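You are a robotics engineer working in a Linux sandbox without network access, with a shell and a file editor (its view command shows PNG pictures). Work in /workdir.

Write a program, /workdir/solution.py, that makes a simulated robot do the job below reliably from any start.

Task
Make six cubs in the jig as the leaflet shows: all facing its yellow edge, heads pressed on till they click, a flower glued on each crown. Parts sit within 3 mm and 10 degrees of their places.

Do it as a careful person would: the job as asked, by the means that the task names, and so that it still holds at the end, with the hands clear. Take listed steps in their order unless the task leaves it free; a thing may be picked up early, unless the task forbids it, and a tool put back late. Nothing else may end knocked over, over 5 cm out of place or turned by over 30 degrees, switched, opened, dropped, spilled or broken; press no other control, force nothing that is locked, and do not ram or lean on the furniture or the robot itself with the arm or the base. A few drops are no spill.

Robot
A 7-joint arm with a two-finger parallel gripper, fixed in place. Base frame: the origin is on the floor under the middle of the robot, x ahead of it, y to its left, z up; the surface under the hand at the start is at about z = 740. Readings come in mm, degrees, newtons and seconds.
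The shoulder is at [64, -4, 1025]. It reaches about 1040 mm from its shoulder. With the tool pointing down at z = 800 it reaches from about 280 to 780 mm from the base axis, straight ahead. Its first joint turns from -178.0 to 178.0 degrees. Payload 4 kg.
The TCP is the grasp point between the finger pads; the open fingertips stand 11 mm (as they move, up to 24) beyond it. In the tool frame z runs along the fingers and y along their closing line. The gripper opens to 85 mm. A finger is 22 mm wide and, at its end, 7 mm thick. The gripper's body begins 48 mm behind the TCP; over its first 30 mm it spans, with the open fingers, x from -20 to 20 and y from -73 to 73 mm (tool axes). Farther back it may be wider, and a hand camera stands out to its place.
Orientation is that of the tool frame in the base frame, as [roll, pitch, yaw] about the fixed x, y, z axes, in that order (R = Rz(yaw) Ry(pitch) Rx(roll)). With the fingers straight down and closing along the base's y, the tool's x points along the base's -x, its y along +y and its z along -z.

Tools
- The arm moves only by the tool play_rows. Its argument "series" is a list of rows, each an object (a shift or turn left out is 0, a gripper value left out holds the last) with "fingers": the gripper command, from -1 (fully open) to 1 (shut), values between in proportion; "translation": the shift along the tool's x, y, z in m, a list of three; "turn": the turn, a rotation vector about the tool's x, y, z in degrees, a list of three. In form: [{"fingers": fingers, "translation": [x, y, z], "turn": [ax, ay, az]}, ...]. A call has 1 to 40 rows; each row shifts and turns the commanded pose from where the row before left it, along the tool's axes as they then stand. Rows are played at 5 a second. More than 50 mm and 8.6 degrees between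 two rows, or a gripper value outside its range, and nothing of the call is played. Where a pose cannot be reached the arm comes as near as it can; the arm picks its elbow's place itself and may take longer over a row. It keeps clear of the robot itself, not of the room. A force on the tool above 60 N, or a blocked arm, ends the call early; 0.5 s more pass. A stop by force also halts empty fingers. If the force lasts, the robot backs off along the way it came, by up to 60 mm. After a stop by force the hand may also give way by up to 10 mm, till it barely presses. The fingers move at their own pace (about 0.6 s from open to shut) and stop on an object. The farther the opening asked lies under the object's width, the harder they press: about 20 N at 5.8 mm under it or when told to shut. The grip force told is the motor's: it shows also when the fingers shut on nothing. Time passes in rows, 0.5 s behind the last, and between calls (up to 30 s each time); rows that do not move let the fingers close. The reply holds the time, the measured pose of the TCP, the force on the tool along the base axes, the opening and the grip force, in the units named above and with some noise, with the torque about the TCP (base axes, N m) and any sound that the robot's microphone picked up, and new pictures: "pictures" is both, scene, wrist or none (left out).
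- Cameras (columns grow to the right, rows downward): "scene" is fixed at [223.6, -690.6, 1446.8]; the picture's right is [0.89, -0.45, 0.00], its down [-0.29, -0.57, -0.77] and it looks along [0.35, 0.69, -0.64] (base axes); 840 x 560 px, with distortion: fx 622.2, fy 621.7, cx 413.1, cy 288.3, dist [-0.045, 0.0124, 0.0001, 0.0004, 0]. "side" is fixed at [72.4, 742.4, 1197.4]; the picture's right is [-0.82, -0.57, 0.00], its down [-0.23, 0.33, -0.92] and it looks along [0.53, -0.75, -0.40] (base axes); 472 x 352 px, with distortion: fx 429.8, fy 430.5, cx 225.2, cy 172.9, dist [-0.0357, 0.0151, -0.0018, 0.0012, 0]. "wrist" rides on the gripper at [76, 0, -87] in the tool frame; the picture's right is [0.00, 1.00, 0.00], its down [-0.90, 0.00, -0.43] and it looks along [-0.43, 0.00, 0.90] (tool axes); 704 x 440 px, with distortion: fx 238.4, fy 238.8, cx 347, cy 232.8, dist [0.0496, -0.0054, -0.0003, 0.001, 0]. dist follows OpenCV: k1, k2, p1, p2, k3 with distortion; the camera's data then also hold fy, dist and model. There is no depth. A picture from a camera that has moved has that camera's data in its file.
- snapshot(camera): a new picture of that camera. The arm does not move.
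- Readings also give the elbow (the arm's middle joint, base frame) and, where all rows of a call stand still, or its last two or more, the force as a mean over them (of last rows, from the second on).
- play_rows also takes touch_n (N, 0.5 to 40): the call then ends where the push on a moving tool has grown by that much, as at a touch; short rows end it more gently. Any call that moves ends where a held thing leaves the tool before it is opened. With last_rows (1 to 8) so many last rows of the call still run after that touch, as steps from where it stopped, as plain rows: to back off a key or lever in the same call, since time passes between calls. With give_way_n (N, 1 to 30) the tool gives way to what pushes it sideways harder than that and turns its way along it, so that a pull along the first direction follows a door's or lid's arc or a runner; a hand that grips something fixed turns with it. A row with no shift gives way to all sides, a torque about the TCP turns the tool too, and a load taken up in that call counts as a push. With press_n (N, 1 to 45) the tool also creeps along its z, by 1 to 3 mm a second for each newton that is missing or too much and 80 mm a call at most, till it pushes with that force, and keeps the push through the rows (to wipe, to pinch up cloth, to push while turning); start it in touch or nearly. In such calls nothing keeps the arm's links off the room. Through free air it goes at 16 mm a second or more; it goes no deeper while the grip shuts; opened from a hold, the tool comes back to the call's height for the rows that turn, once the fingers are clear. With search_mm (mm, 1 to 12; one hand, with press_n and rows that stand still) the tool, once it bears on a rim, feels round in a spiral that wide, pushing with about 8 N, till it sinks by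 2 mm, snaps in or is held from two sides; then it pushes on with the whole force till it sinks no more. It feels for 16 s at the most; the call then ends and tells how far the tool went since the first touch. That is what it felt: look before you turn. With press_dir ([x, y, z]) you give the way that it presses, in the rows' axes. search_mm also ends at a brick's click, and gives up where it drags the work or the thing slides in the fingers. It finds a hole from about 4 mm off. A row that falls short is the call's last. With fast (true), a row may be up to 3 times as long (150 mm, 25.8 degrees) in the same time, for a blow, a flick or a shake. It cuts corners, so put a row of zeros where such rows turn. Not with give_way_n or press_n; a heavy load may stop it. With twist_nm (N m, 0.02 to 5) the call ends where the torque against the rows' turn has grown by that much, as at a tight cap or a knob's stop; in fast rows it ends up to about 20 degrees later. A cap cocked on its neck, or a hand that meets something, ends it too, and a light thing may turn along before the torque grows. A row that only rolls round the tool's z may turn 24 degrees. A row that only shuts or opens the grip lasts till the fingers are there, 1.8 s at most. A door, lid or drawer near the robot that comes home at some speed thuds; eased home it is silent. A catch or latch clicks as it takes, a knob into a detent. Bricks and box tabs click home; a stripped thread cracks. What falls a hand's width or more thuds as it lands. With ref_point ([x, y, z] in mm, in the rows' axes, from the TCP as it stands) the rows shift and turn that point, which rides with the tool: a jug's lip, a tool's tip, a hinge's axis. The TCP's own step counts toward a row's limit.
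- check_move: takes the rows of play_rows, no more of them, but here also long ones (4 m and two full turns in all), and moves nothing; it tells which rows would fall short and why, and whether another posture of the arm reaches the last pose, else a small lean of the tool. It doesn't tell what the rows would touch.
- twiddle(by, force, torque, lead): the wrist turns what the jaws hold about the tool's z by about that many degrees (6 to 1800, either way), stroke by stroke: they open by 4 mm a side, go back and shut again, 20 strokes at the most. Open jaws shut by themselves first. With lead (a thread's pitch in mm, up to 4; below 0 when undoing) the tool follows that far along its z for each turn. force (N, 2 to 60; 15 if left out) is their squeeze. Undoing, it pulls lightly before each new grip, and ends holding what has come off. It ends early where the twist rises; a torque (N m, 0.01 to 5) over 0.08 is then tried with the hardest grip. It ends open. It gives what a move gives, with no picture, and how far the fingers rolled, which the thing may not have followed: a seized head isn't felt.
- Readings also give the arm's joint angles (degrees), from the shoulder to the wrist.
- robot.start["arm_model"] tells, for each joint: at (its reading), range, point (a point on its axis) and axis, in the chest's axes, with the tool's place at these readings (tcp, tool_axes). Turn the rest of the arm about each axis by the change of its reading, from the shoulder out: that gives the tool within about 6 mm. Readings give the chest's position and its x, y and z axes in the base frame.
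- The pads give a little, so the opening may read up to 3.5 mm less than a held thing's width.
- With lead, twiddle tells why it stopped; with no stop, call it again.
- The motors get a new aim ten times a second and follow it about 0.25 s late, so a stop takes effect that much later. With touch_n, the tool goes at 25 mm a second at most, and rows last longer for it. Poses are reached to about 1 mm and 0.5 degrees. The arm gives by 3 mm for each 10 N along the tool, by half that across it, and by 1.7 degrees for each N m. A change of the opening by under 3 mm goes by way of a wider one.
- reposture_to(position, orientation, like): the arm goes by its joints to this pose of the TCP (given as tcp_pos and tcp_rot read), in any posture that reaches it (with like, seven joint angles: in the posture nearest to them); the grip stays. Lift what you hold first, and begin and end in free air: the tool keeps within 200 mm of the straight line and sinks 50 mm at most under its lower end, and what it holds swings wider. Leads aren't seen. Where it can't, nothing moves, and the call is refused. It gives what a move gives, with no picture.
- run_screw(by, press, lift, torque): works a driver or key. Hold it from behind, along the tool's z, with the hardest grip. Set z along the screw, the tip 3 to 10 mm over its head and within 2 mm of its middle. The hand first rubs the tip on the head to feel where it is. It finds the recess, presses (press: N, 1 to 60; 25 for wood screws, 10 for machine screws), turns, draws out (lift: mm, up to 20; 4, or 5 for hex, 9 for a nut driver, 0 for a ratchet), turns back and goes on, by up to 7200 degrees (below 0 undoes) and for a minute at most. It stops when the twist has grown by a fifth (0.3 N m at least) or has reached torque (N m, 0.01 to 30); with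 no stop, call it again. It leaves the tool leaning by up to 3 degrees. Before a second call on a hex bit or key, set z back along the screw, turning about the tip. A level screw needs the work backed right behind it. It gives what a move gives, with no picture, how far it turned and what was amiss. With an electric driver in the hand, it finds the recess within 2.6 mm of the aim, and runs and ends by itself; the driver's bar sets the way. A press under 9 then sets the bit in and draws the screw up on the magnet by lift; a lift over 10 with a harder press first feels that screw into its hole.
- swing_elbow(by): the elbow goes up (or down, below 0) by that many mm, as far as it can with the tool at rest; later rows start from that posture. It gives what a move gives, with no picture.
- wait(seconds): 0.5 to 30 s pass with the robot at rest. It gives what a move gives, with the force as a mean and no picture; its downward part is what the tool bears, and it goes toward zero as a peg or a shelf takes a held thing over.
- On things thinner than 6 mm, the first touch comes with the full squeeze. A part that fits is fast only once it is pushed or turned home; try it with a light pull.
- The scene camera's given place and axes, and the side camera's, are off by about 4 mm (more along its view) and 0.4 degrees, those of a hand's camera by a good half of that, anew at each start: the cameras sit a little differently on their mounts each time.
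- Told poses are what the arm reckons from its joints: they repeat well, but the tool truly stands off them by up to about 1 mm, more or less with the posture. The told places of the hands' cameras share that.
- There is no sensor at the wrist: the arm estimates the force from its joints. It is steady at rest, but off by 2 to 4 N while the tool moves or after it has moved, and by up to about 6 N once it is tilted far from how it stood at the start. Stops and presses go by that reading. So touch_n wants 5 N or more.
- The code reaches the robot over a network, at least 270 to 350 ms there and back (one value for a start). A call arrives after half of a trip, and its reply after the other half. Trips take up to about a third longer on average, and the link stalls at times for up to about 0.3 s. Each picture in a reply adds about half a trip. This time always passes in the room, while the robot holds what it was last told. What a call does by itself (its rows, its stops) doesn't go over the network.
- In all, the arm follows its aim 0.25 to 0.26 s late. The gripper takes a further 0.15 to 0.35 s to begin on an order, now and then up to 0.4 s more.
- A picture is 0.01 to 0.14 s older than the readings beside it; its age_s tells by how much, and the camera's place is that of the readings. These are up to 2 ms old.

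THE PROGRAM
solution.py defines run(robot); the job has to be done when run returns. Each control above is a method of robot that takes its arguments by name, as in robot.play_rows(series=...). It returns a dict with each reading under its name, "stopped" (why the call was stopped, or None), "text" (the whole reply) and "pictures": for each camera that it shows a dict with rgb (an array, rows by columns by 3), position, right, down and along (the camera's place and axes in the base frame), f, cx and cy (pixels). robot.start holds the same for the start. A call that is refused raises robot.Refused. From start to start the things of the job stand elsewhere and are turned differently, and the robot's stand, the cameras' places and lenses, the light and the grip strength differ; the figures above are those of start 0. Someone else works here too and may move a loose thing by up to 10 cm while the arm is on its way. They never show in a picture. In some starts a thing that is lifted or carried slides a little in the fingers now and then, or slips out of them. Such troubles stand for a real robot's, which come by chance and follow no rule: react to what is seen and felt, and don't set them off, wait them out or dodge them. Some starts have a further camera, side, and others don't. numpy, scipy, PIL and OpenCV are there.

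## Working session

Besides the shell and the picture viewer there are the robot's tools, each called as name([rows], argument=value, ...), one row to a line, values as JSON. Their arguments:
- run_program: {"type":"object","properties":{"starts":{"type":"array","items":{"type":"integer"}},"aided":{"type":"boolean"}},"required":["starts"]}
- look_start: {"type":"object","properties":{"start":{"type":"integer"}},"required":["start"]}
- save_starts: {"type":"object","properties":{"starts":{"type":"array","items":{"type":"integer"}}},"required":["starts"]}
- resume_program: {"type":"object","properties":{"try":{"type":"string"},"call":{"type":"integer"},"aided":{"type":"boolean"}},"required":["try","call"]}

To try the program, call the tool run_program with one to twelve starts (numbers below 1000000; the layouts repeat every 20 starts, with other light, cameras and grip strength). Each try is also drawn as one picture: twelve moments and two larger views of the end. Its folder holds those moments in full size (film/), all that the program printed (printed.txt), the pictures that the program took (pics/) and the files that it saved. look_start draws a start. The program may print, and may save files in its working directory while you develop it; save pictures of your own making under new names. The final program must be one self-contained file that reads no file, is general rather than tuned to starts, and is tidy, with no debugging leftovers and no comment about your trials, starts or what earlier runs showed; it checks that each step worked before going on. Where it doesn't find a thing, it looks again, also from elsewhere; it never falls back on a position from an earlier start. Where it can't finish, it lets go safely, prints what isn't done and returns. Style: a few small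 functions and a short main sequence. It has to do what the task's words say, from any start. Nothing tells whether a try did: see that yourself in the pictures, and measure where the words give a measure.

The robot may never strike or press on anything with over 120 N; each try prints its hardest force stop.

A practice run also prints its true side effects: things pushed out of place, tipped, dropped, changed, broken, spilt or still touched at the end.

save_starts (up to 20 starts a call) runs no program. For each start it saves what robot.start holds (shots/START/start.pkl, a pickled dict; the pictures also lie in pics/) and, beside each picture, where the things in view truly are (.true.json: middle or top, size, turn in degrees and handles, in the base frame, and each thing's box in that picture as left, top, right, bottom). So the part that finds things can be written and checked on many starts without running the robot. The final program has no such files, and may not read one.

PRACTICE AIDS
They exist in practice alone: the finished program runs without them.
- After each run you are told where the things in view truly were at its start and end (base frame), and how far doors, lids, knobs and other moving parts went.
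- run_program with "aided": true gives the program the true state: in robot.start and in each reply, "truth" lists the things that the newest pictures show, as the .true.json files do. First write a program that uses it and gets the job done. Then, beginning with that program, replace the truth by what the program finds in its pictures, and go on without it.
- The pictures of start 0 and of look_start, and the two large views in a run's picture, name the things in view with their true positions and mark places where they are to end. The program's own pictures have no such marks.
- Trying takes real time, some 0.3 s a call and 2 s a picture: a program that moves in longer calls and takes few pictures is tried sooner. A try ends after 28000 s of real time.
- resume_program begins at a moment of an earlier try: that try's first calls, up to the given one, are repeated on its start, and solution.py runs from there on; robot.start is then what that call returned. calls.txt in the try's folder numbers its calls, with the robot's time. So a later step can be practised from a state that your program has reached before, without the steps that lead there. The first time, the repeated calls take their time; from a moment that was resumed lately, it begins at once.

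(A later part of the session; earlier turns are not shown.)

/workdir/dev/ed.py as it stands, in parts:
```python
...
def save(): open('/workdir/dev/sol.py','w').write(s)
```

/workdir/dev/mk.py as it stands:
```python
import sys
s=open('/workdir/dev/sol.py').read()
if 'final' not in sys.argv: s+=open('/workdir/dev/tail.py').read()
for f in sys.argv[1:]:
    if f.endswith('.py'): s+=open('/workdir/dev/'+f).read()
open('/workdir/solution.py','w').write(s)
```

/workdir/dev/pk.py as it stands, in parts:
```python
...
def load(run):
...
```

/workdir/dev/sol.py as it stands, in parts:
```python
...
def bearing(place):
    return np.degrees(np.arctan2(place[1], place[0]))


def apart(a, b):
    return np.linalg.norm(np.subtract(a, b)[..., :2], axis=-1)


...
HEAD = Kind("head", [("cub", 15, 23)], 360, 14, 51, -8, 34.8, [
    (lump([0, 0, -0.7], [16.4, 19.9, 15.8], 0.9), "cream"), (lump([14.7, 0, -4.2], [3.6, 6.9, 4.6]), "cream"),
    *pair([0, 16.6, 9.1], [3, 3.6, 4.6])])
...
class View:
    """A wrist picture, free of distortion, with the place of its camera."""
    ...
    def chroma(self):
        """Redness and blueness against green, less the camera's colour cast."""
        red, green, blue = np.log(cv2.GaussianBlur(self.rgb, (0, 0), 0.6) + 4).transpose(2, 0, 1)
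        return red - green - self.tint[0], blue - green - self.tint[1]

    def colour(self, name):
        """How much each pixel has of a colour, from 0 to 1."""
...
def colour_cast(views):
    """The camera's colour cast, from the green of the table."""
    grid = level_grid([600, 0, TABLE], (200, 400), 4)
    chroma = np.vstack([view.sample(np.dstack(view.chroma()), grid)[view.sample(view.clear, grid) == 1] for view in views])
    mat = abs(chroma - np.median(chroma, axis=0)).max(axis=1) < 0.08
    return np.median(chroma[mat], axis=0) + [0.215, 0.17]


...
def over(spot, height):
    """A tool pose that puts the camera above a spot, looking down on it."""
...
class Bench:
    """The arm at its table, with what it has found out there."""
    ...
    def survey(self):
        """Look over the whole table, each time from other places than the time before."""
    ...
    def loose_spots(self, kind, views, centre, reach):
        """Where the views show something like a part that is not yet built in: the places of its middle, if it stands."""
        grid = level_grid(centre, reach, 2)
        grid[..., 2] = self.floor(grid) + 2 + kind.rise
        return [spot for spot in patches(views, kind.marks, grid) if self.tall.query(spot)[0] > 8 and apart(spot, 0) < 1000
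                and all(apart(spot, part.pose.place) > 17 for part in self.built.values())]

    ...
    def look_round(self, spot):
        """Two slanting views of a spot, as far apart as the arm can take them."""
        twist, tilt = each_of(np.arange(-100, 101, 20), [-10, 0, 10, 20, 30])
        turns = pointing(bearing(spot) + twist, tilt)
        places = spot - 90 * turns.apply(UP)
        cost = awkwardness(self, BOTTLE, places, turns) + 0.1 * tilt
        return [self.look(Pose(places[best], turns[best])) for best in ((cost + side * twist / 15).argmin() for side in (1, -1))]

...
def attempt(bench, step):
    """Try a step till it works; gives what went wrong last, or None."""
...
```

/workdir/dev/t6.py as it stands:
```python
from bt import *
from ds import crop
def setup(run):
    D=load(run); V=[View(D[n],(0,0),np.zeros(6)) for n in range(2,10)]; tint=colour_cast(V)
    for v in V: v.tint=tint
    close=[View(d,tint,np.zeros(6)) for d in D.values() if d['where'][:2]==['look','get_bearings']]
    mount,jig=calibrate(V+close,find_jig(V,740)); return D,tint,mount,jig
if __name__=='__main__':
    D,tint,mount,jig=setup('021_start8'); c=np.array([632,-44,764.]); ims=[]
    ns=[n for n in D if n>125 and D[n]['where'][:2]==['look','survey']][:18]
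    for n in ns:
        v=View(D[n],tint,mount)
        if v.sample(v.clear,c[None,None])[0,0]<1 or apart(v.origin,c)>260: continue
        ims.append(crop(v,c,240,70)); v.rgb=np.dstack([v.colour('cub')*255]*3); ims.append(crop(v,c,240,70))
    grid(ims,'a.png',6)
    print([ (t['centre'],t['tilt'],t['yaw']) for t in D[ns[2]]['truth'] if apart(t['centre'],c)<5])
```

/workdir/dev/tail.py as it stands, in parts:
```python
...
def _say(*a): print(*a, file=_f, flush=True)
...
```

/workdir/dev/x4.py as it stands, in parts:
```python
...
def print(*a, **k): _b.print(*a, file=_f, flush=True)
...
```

View /workdir/dev/a.png

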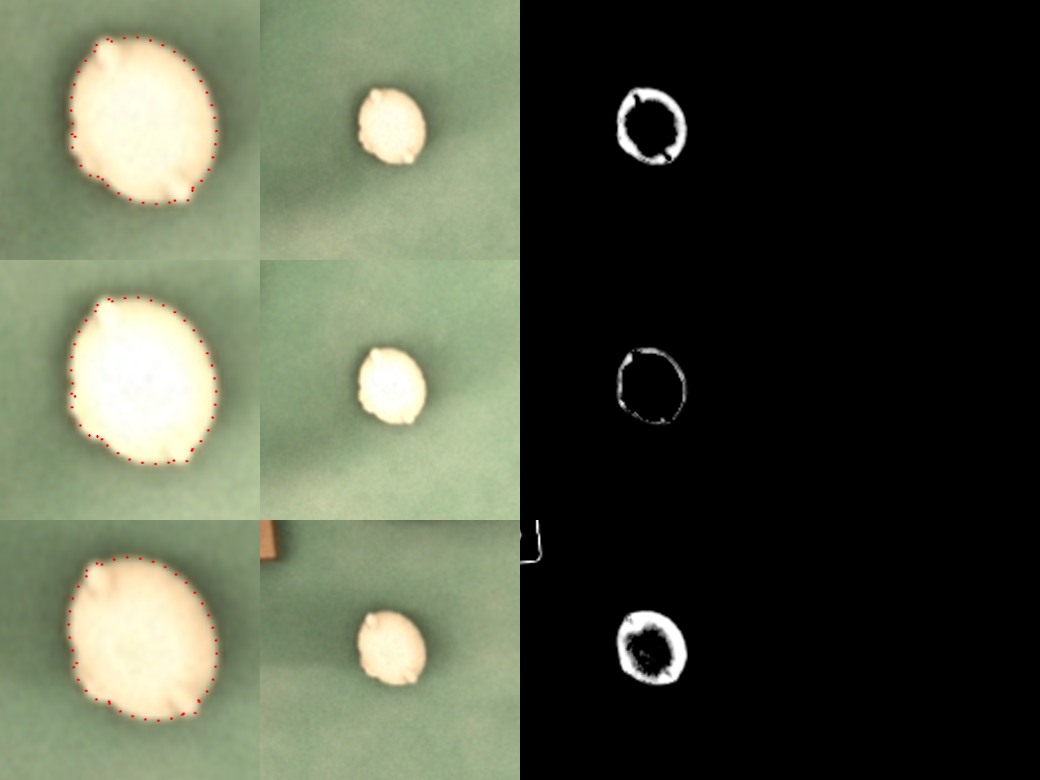

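save_starts(starts=[1000,1001,1002,1003,1004,1005,1006,1007,1008,1009,1010,1011,1012,1013,1014,1015,1016,1017,1018,1019])

```text
shots/1000: start.pkl, pics/000_scene.true.json, pics/000_wrist.true.json, pics/000_side.true.json
shots/1001: start.pkl, pics/000_scene.true.json, pics/000_wrist.true.json, pics/000_side.true.json
shots/1002: start.pkl, pics/000_scene.true.json, pics/000_wrist.true.json, pics/000_side.true.json
shots/1003: start.pkl, pics/000_scene.true.json, pics/000_wrist.true.json, pics/000_side.true.json
shots/1004: start.pkl, pics/000_scene.true.json, pics/000_wrist.true.json, pics/000_side.true.json
shots/1005: start.pkl, pics/000_scene.true.json, pics/000_wrist.true.json, pics/000_side.true.json
shots/1006: start.pkl, pics/000_scene.true.json, pics/000_wrist.true.json, pics/000_side.true.json
shots/1007: start.pkl, pics/000_scene.true.json, pics/000_wrist.true.json, pics/000_side.true.json
shots/1008: start.pkl, pics/000_scene.true.json, pics/000_wrist.true.json, pics/000_side.true.json
shots/1009: start.pkl, pics/000_scene.true.json, pics/000_wrist.true.json, pics/000_side.true.json
shots/1010: start.pkl, pics/000_scene.true.json, pics/000_wrist.true.json, pics/000_side.true.json
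shots/1011: start.pkl, pics/000_scene.true.json, pics/000_wrist.true.json, pics/000_side.true.json
shots/1012: start.pkl, pics/000_scene.true.json, pics/000_wrist.true.json, pics/000_side.true.json
shots/1013: start.pkl, pics/000_scene.true.json, pics/000_wrist.true.json, pics/000_side.true.json
shots/1014: start.pkl, pics/000_scene.true.json, pics/000_wrist.true.json, pics/000_side.true.json
shots/1015: start.pkl, pics/000_scene.true.json, pics/000_wrist.true.json, pics/000_side.true.json
shots/1016: start.pkl, pics/000_scene.true.json, pics/000_wrist.true.json, pics/000_side.true.json
shots/1017: start.pkl, pics/000_scene.true.json, pics/000_wrist.true.json, pics/000_side.true.json
shots/1018: start.pkl, pics/000_scene.true.json, pics/000_wrist.true.json, pics/000_side.true.json
shots/1019: start.pkl, pics/000_scene.true.json, pics/000_wrist.true.json, pics/000_side.true.json
```

```bash
ls /workdir/shots | wc -l; ls /workdir/shots/1000 /workdir/shots/1000/pics; head -c 700 /workdir/shots/1000/pics/*wrist.true.json
```

```text
40
/workdir/shots/1000:
pics
start.pkl

/workdir/shots/1000/pics:
000_scene.json
000_scene.png
000_scene.true.json
000_side.json
000_side.png
000_side.true.json
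000_wrist.json
000_wrist.png
000_wrist.true.json
{"time_s": 0.0, "things": [{"name": "large cub body", "centre": [703.0, 250.0, 759.0], "size": [33.0, 25.0, 30.0], "yaw": -179.0, "tilt": 0, "foot_top_z": [744.0, 774.0], "box": [668, 301, 696, 320]}, {"name": "large flower", "centre": [729.0, -33.0, 748.0], "size": [21.0, 20.0, 8.0], "yaw": 48.0, "tilt": 0, "foot_top_z": [744.0, 752.0], "box": [501, 309, 513, 319]}, {"name": "large cub body", "centre": [806.0, 329.0, 755.0], "size": [33.0, 25.0, 30.0], "yaw": 12.0, "tilt": 0, "foot_top_z": [740.0, 770.0], "box": [675, 342, 707, 360]}, {"name": "large flower", "centre": [789.0, 209.0, 744.0], "size": [21.0, 20.0, 8.0], "yaw": -137.0, "tilt": 0, "foot_top_z": [740.0, 748.0], "box": [617, 334,
```

save_starts(starts=[1020,1021,1022,1023,1024,1025,1026,1027,1028,1029,1030,1031,1032,1033,1034,1035,1036,1037,1038,1039])

```text
shots/1020: start.pkl, pics/000_scene.true.json, pics/000_wrist.true.json, pics/000_side.true.json
shots/1021: start.pkl, pics/000_scene.true.json, pics/000_wrist.true.json, pics/000_side.true.json
shots/1022: start.pkl, pics/000_scene.true.json, pics/000_wrist.true.json, pics/000_side.true.json
shots/1023: start.pkl, pics/000_scene.true.json, pics/000_wrist.true.json, pics/000_side.true.json
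shots/1024: start.pkl, pics/000_scene.true.json, pics/000_wrist.true.json, pics/000_side.true.json
shots/1025: start.pkl, pics/000_scene.true.json, pics/000_wrist.true.json, pics/000_side.true.json
shots/1026: start.pkl, pics/000_scene.true.json, pics/000_wrist.true.json, pics/000_side.true.json
shots/1027: start.pkl, pics/000_scene.true.json, pics/000_wrist.true.json, pics/000_side.true.json
shots/1028: start.pkl, pics/000_scene.true.json, pics/000_wrist.true.json, pics/000_side.true.json
shots/1029: start.pkl, pics/000_scene.true.json, pics/000_wrist.true.json, pics/000_side.true.json
shots/1030: start.pkl, pics/000_scene.true.json, pics/000_wrist.true.json, pics/000_side.true.json
shots/1031: start.pkl, pics/000_scene.true.json, pics/000_wrist.true.json, pics/000_side.true.json
shots/1032: start.pkl, pics/000_scene.true.json, pics/000_wrist.true.json, pics/000_side.true.json
shots/1033: start.pkl, pics/000_scene.true.json, pics/000_wrist.true.json, pics/000_side.true.json
shots/1034: start.pkl, pics/000_scene.true.json, pics/000_wrist.true.json, pics/000_side.true.json
shots/1035: start.pkl, pics/000_scene.true.json, pics/000_wrist.true.json, pics/000_side.true.json
shots/1036: start.pkl, pics/000_scene.true.json, pics/000_wrist.true.json, pics/000_side.true.json
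shots/1037: start.pkl, pics/000_scene.true.json, pics/000_wrist.true.json, pics/000_side.true.json
shots/1038: start.pkl, pics/000_scene.true.json, pics/000_wrist.true.json, pics/000_side.true.json
shots/1039: start.pkl, pics/000_scene.true.json, pics/000_wrist.true.json, pics/000_side.true.json
```

save_starts(starts=[1040,1041,1042,1043,1044,1045,1046,1047,1048,1049,1050,1051,1052,1053,1054,1055,1056,1057,1058,1059])

```text
shots/1040: start.pkl, pics/000_scene.true.json, pics/000_wrist.true.json, pics/000_side.true.json
shots/1041: start.pkl, pics/000_scene.true.json, pics/000_wrist.true.json, pics/000_side.true.json
shots/1042: start.pkl, pics/000_scene.true.json, pics/000_wrist.true.json, pics/000_side.true.json
shots/1043: start.pkl, pics/000_scene.true.json, pics/000_wrist.true.json, pics/000_side.true.json
shots/1044: start.pkl, pics/000_scene.true.json, pics/000_wrist.true.json, pics/000_side.true.json
shots/1045: start.pkl, pics/000_scene.true.json, pics/000_wrist.true.json, pics/000_side.true.json
shots/1046: start.pkl, pics/000_scene.true.json, pics/000_wrist.true.json, pics/000_side.true.json
shots/1047: start.pkl, pics/000_scene.true.json, pics/000_wrist.true.json, pics/000_side.true.json
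shots/1048: start.pkl, pics/000_scene.true.json, pics/000_wrist.true.json, pics/000_side.true.json
shots/1049: start.pkl, pics/000_scene.true.json, pics/000_wrist.true.json, pics/000_side.true.json
shots/1050: start.pkl, pics/000_scene.true.json, pics/000_wrist.true.json, pics/000_side.true.json
shots/1051: start.pkl, pics/000_scene.true.json, pics/000_wrist.true.json, pics/000_side.true.json
shots/1052: start.pkl, pics/000_scene.true.json, pics/000_wrist.true.json, pics/000_side.true.json
shots/1053: start.pkl, pics/000_scene.true.json, pics/000_wrist.true.json, pics/000_side.true.json
shots/1054: start.pkl, pics/000_scene.true.json, pics/000_wrist.true.json, pics/000_side.true.json
shots/1055: start.pkl, pics/000_scene.true.json, pics/000_wrist.true.json, pics/000_side.true.json
shots/1056: start.pkl, pics/000_scene.true.json, pics/000_wrist.true.json, pics/000_side.true.json
shots/1057: start.pkl, pics/000_scene.true.json, pics/000_wrist.true.json, pics/000_side.true.json
shots/1058: start.pkl, pics/000_scene.true.json, pics/000_wrist.true.json, pics/000_side.true.json
shots/1059: start.pkl, pics/000_scene.true.json, pics/000_wrist.true.json, pics/000_side.true.json
```

save_starts(starts=[1060,1061,1062,1063,1064,1065,1066,1067,1068,1069,1070,1071,1072,1073,1074,1075,1076,1077,1078,1079])

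```text
shots/1060: start.pkl, pics/000_scene.true.json, pics/000_wrist.true.json, pics/000_side.true.json
shots/1061: start.pkl, pics/000_scene.true.json, pics/000_wrist.true.json, pics/000_side.true.json
shots/1062: start.pkl, pics/000_scene.true.json, pics/000_wrist.true.json, pics/000_side.true.json
shots/1063: start.pkl, pics/000_scene.true.json, pics/000_wrist.true.json, pics/000_side.true.json
shots/1064: start.pkl, pics/000_scene.true.json, pics/000_wrist.true.json, pics/000_side.true.json
shots/1065: start.pkl, pics/000_scene.true.json, pics/000_wrist.true.json, pics/000_side.true.json
shots/1066: start.pkl, pics/000_scene.true.json, pics/000_wrist.true.json, pics/000_side.true.json
shots/1067: start.pkl, pics/000_scene.true.json, pics/000_wrist.true.json, pics/000_side.true.json
shots/1068: start.pkl, pics/000_scene.true.json, pics/000_wrist.true.json, pics/000_side.true.json
shots/1069: start.pkl, pics/000_scene.true.json, pics/000_wrist.true.json, pics/000_side.true.json
shots/1070: start.pkl, pics/000_scene.true.json, pics/000_wrist.true.json, pics/000_side.true.json
shots/1071: start.pkl, pics/000_scene.true.json, pics/000_wrist.true.json, pics/000_side.true.json
shots/1072: start.pkl, pics/000_scene.true.json, pics/000_wrist.true.json, pics/000_side.true.json
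shots/1073: start.pkl, pics/000_scene.true.json, pics/000_wrist.true.json, pics/000_side.true.json
shots/1074: start.pkl, pics/000_scene.true.json, pics/000_wrist.true.json, pics/000_side.true.json
shots/1075: start.pkl, pics/000_scene.true.json, pics/000_wrist.true.json, pics/000_side.true.json
shots/1076: start.pkl, pics/000_scene.true.json, pics/000_wrist.true.json, pics/000_side.true.json
shots/1077: start.pkl, pics/000_scene.true.json, pics/000_wrist.true.json, pics/000_side.true.json
shots/1078: start.pkl, pics/000_scene.true.json, pics/000_wrist.true.json, pics/000_side.true.json
shots/1079: start.pkl, pics/000_scene.true.json, pics/000_wrist.true.json, pics/000_side.true.json
```

save_starts(starts=[1080,1081,1082,1083,1084,1085,1086,1087,1088,1089,1090,1091,1092,1093,1094,1095,1096,1097,1098,1099])

```text
shots/1080: start.pkl, pics/000_scene.true.json, pics/000_wrist.true.json, pics/000_side.true.json
shots/1081: start.pkl, pics/000_scene.true.json, pics/000_wrist.true.json, pics/000_side.true.json
shots/1082: start.pkl, pics/000_scene.true.json, pics/000_wrist.true.json, pics/000_side.true.json
shots/1083: start.pkl, pics/000_scene.true.json, pics/000_wrist.true.json, pics/000_side.true.json
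shots/1084: start.pkl, pics/000_scene.true.json, pics/000_wrist.true.json, pics/000_side.true.json
shots/1085: start.pkl, pics/000_scene.true.json, pics/000_wrist.true.json, pics/000_side.true.json
shots/1086: start.pkl, pics/000_scene.true.json, pics/000_wrist.true.json, pics/000_side.true.json
shots/1087: start.pkl, pics/000_scene.true.json, pics/000_wrist.true.json, pics/000_side.true.json
shots/1088: start.pkl, pics/000_scene.true.json, pics/000_wrist.true.json, pics/000_side.true.json
shots/1089: start.pkl, pics/000_scene.true.json, pics/000_wrist.true.json, pics/000_side.true.json
shots/1090: start.pkl, pics/000_scene.true.json, pics/000_wrist.true.json, pics/000_side.true.json
shots/1091: start.pkl, pics/000_scene.true.json, pics/000_wrist.true.json, pics/000_side.true.json
shots/1092: start.pkl, pics/000_scene.true.json, pics/000_wrist.true.json, pics/000_side.true.json
shots/1093: start.pkl, pics/000_scene.true.json, pics/000_wrist.true.json, pics/000_side.true.json
shots/1094: start.pkl, pics/000_scene.true.json, pics/000_wrist.true.json, pics/000_side.true.json
shots/1095: start.pkl, pics/000_scene.true.json, pics/000_wrist.true.json, pics/000_side.true.json
shots/1096: start.pkl, pics/000_scene.true.json, pics/000_wrist.true.json, pics/000_side.true.json
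shots/1097: start.pkl, pics/000_scene.true.json, pics/000_wrist.true.json, pics/000_side.true.json
shots/1098: start.pkl, pics/000_scene.true.json, pics/000_wrist.true.json, pics/000_side.true.json
shots/1099: start.pkl, pics/000_scene.true.json, pics/000_wrist.true.json, pics/000_side.true.json
```

save_starts(starts=[1100,1101,1102,1103,1104,1105,1106,1107,1108,1109,1110,1111,1112,1113,1114,1115,1116,1117,1118,1119])

```text
shots/1100: start.pkl, pics/000_scene.true.json, pics/000_wrist.true.json, pics/000_side.true.json
shots/1101: start.pkl, pics/000_scene.true.json, pics/000_wrist.true.json, pics/000_side.true.json
shots/1102: start.pkl, pics/000_scene.true.json, pics/000_wrist.true.json, pics/000_side.true.json
shots/1103: start.pkl, pics/000_scene.true.json, pics/000_wrist.true.json, pics/000_side.true.json
shots/1104: start.pkl, pics/000_scene.true.json, pics/000_wrist.true.json, pics/000_side.true.json
shots/1105: start.pkl, pics/000_scene.true.json, pics/000_wrist.true.json, pics/000_side.true.json
shots/1106: start.pkl, pics/000_scene.true.json, pics/000_wrist.true.json, pics/000_side.true.json
shots/1107: start.pkl, pics/000_scene.true.json, pics/000_wrist.true.json, pics/000_side.true.json
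shots/1108: start.pkl, pics/000_scene.true.json, pics/000_wrist.true.json, pics/000_side.true.json
shots/1109: start.pkl, pics/000_scene.true.json, pics/000_wrist.true.json, pics/000_side.true.json
shots/1110: start.pkl, pics/000_scene.true.json, pics/000_wrist.true.json, pics/000_side.true.json
shots/1111: start.pkl, pics/000_scene.true.json, pics/000_wrist.true.json, pics/000_side.true.json
shots/1112: start.pkl, pics/000_scene.true.json, pics/000_wrist.true.json, pics/000_side.true.json
shots/1113: start.pkl, pics/000_scene.true.json, pics/000_wrist.true.json, pics/000_side.true.json
shots/1114: start.pkl, pics/000_scene.true.json, pics/000_wrist.true.json, pics/000_side.true.json
shots/1115: start.pkl, pics/000_scene.true.json, pics/000_wrist.true.json, pics/000_side.true.json
shots/1116: start.pkl, pics/000_scene.true.json, pics/000_wrist.true.json, pics/000_side.true.json
shots/1117: start.pkl, pics/000_scene.true.json, pics/000_wrist.true.json, pics/000_side.true.json
shots/1118: start.pkl, pics/000_scene.true.json, pics/000_wrist.true.json, pics/000_side.true.json
shots/1119: start.pkl, pics/000_scene.true.json, pics/000_wrist.true.json, pics/000_side.true.json
```

```bash
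cd /workdir/dev; cat > cam.py <<'E'
from cl import *
rows=[]
for s in sorted(int(x.split('/')[-1]) for x in glob.glob('/workdir/shots/1???')):
    r=pickle.load(open(f'/workdir/shots/{s}/start.pkl','rb')); v=View(r,(0,0),np.zeros(6)); t=colour_cast([v])
    red,blue=v.chroma(); v.tint=t; g=v.colour('green')>0.9
    G=v.rgb[...,1]; lap=G-cv2.GaussianBlur(G,(0,0),1.2); gr=np.hypot(*np.gradient(cv2.GaussianBlur(G,(0,0),.5))); gr2=np.hypot(*np.gradient(cv2.GaussianBlur(G,(0,0),2)))
    rows.append([s,*t,np.median(G[g]),np.median(abs(lap[g]))*1.48,np.percentile(gr,99.7)/np.percentile(gr2,99.7),(v.rgb.min(2)>245).mean()*100])
R=np.array(rows); np.save('/tmp/cam.npy',R); np.set_printoptions(precision=2)
for i,n in enumerate(['tr','tb','G','noise','sharp','burnt'],1):
    o=R[R[:,i].argsort()]; print(n,np.percentile(R[:,i],[0,5,50,95,100]),'low',o[:4,0].astype(int),'high',o[-4:,0].astype(int))
E
python cam.py
```

```text
tr [-0.09 -0.04  0.01  0.05  0.15] low [1106 1021 1053 1065] high [1067 1117 1019 1105]
tb [-0.17 -0.1  -0.05  0.02  0.07] low [1105 1110 1049 1117] high [1078 1063 1021 1061]
G [113.   121.   145.   182.05 206.  ] low [1002 1009 1025 1093] high [1114 1008 1080 1113]
noise [0.63 0.66 0.99 1.64 1.76] low [1027 1112 1033 1040] high [1075 1024 1028 1016]
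sharp [2.03 2.13 2.27 2.34 2.42] low [1027 1022 1043 1056] high [1026 1001 1113 1096]
burnt [0.   0.   0.01 0.75 5.38] low [1001 1004 1007 1009] high [1114 1071 1008 1113]
```

```bash
cd /workdir/dev; cat > x5.py <<'E'

# ---- data collection
def _run(robot):
    b = Bench(robot); seen = []
    look = b.look
    def lk(*a, **k):
        v = look(*a, **k)
        for t in b.arm.reply.get('truth', []):
            if 'large' in t['name'] and all(apart(t['centre'], u['centre']) > 5 for u in seen): seen.append(t)
        return v
    b.look = lk
    if attempt(b, b.get_bearings): return
    first = b.views; b.survey()
    _say('PARTS', [(t['name'].split()[-1], t['centre'], t['yaw']) for t in seen])
    for t in sorted(seen, key=lambda t: bearing(t['centre'])):
        _say('SAMPLE', _S['n'], t['name'].split()[-1], t['centre'])
        with suppress(Setback): b.look(over(np.array(t['centre']), b.table + 270), width=85)
    false = [s for s in b.loose_spots(HEAD, first, [580, 0, 0], (380, 660)) if all(apart(s, t['centre']) > 15 for t in seen)]
    for s in sorted(false[:3], key=bearing):
        _say('FALSE', _S['n'], list(s))
        with suppress(Setback):
            b.look(over(s, b.table + 270), width=85); b.look_round(s)
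    print(len(seen), 'parts', len(false), 'false')
E
python mk.py x5.py
```

```text
(no output)
```

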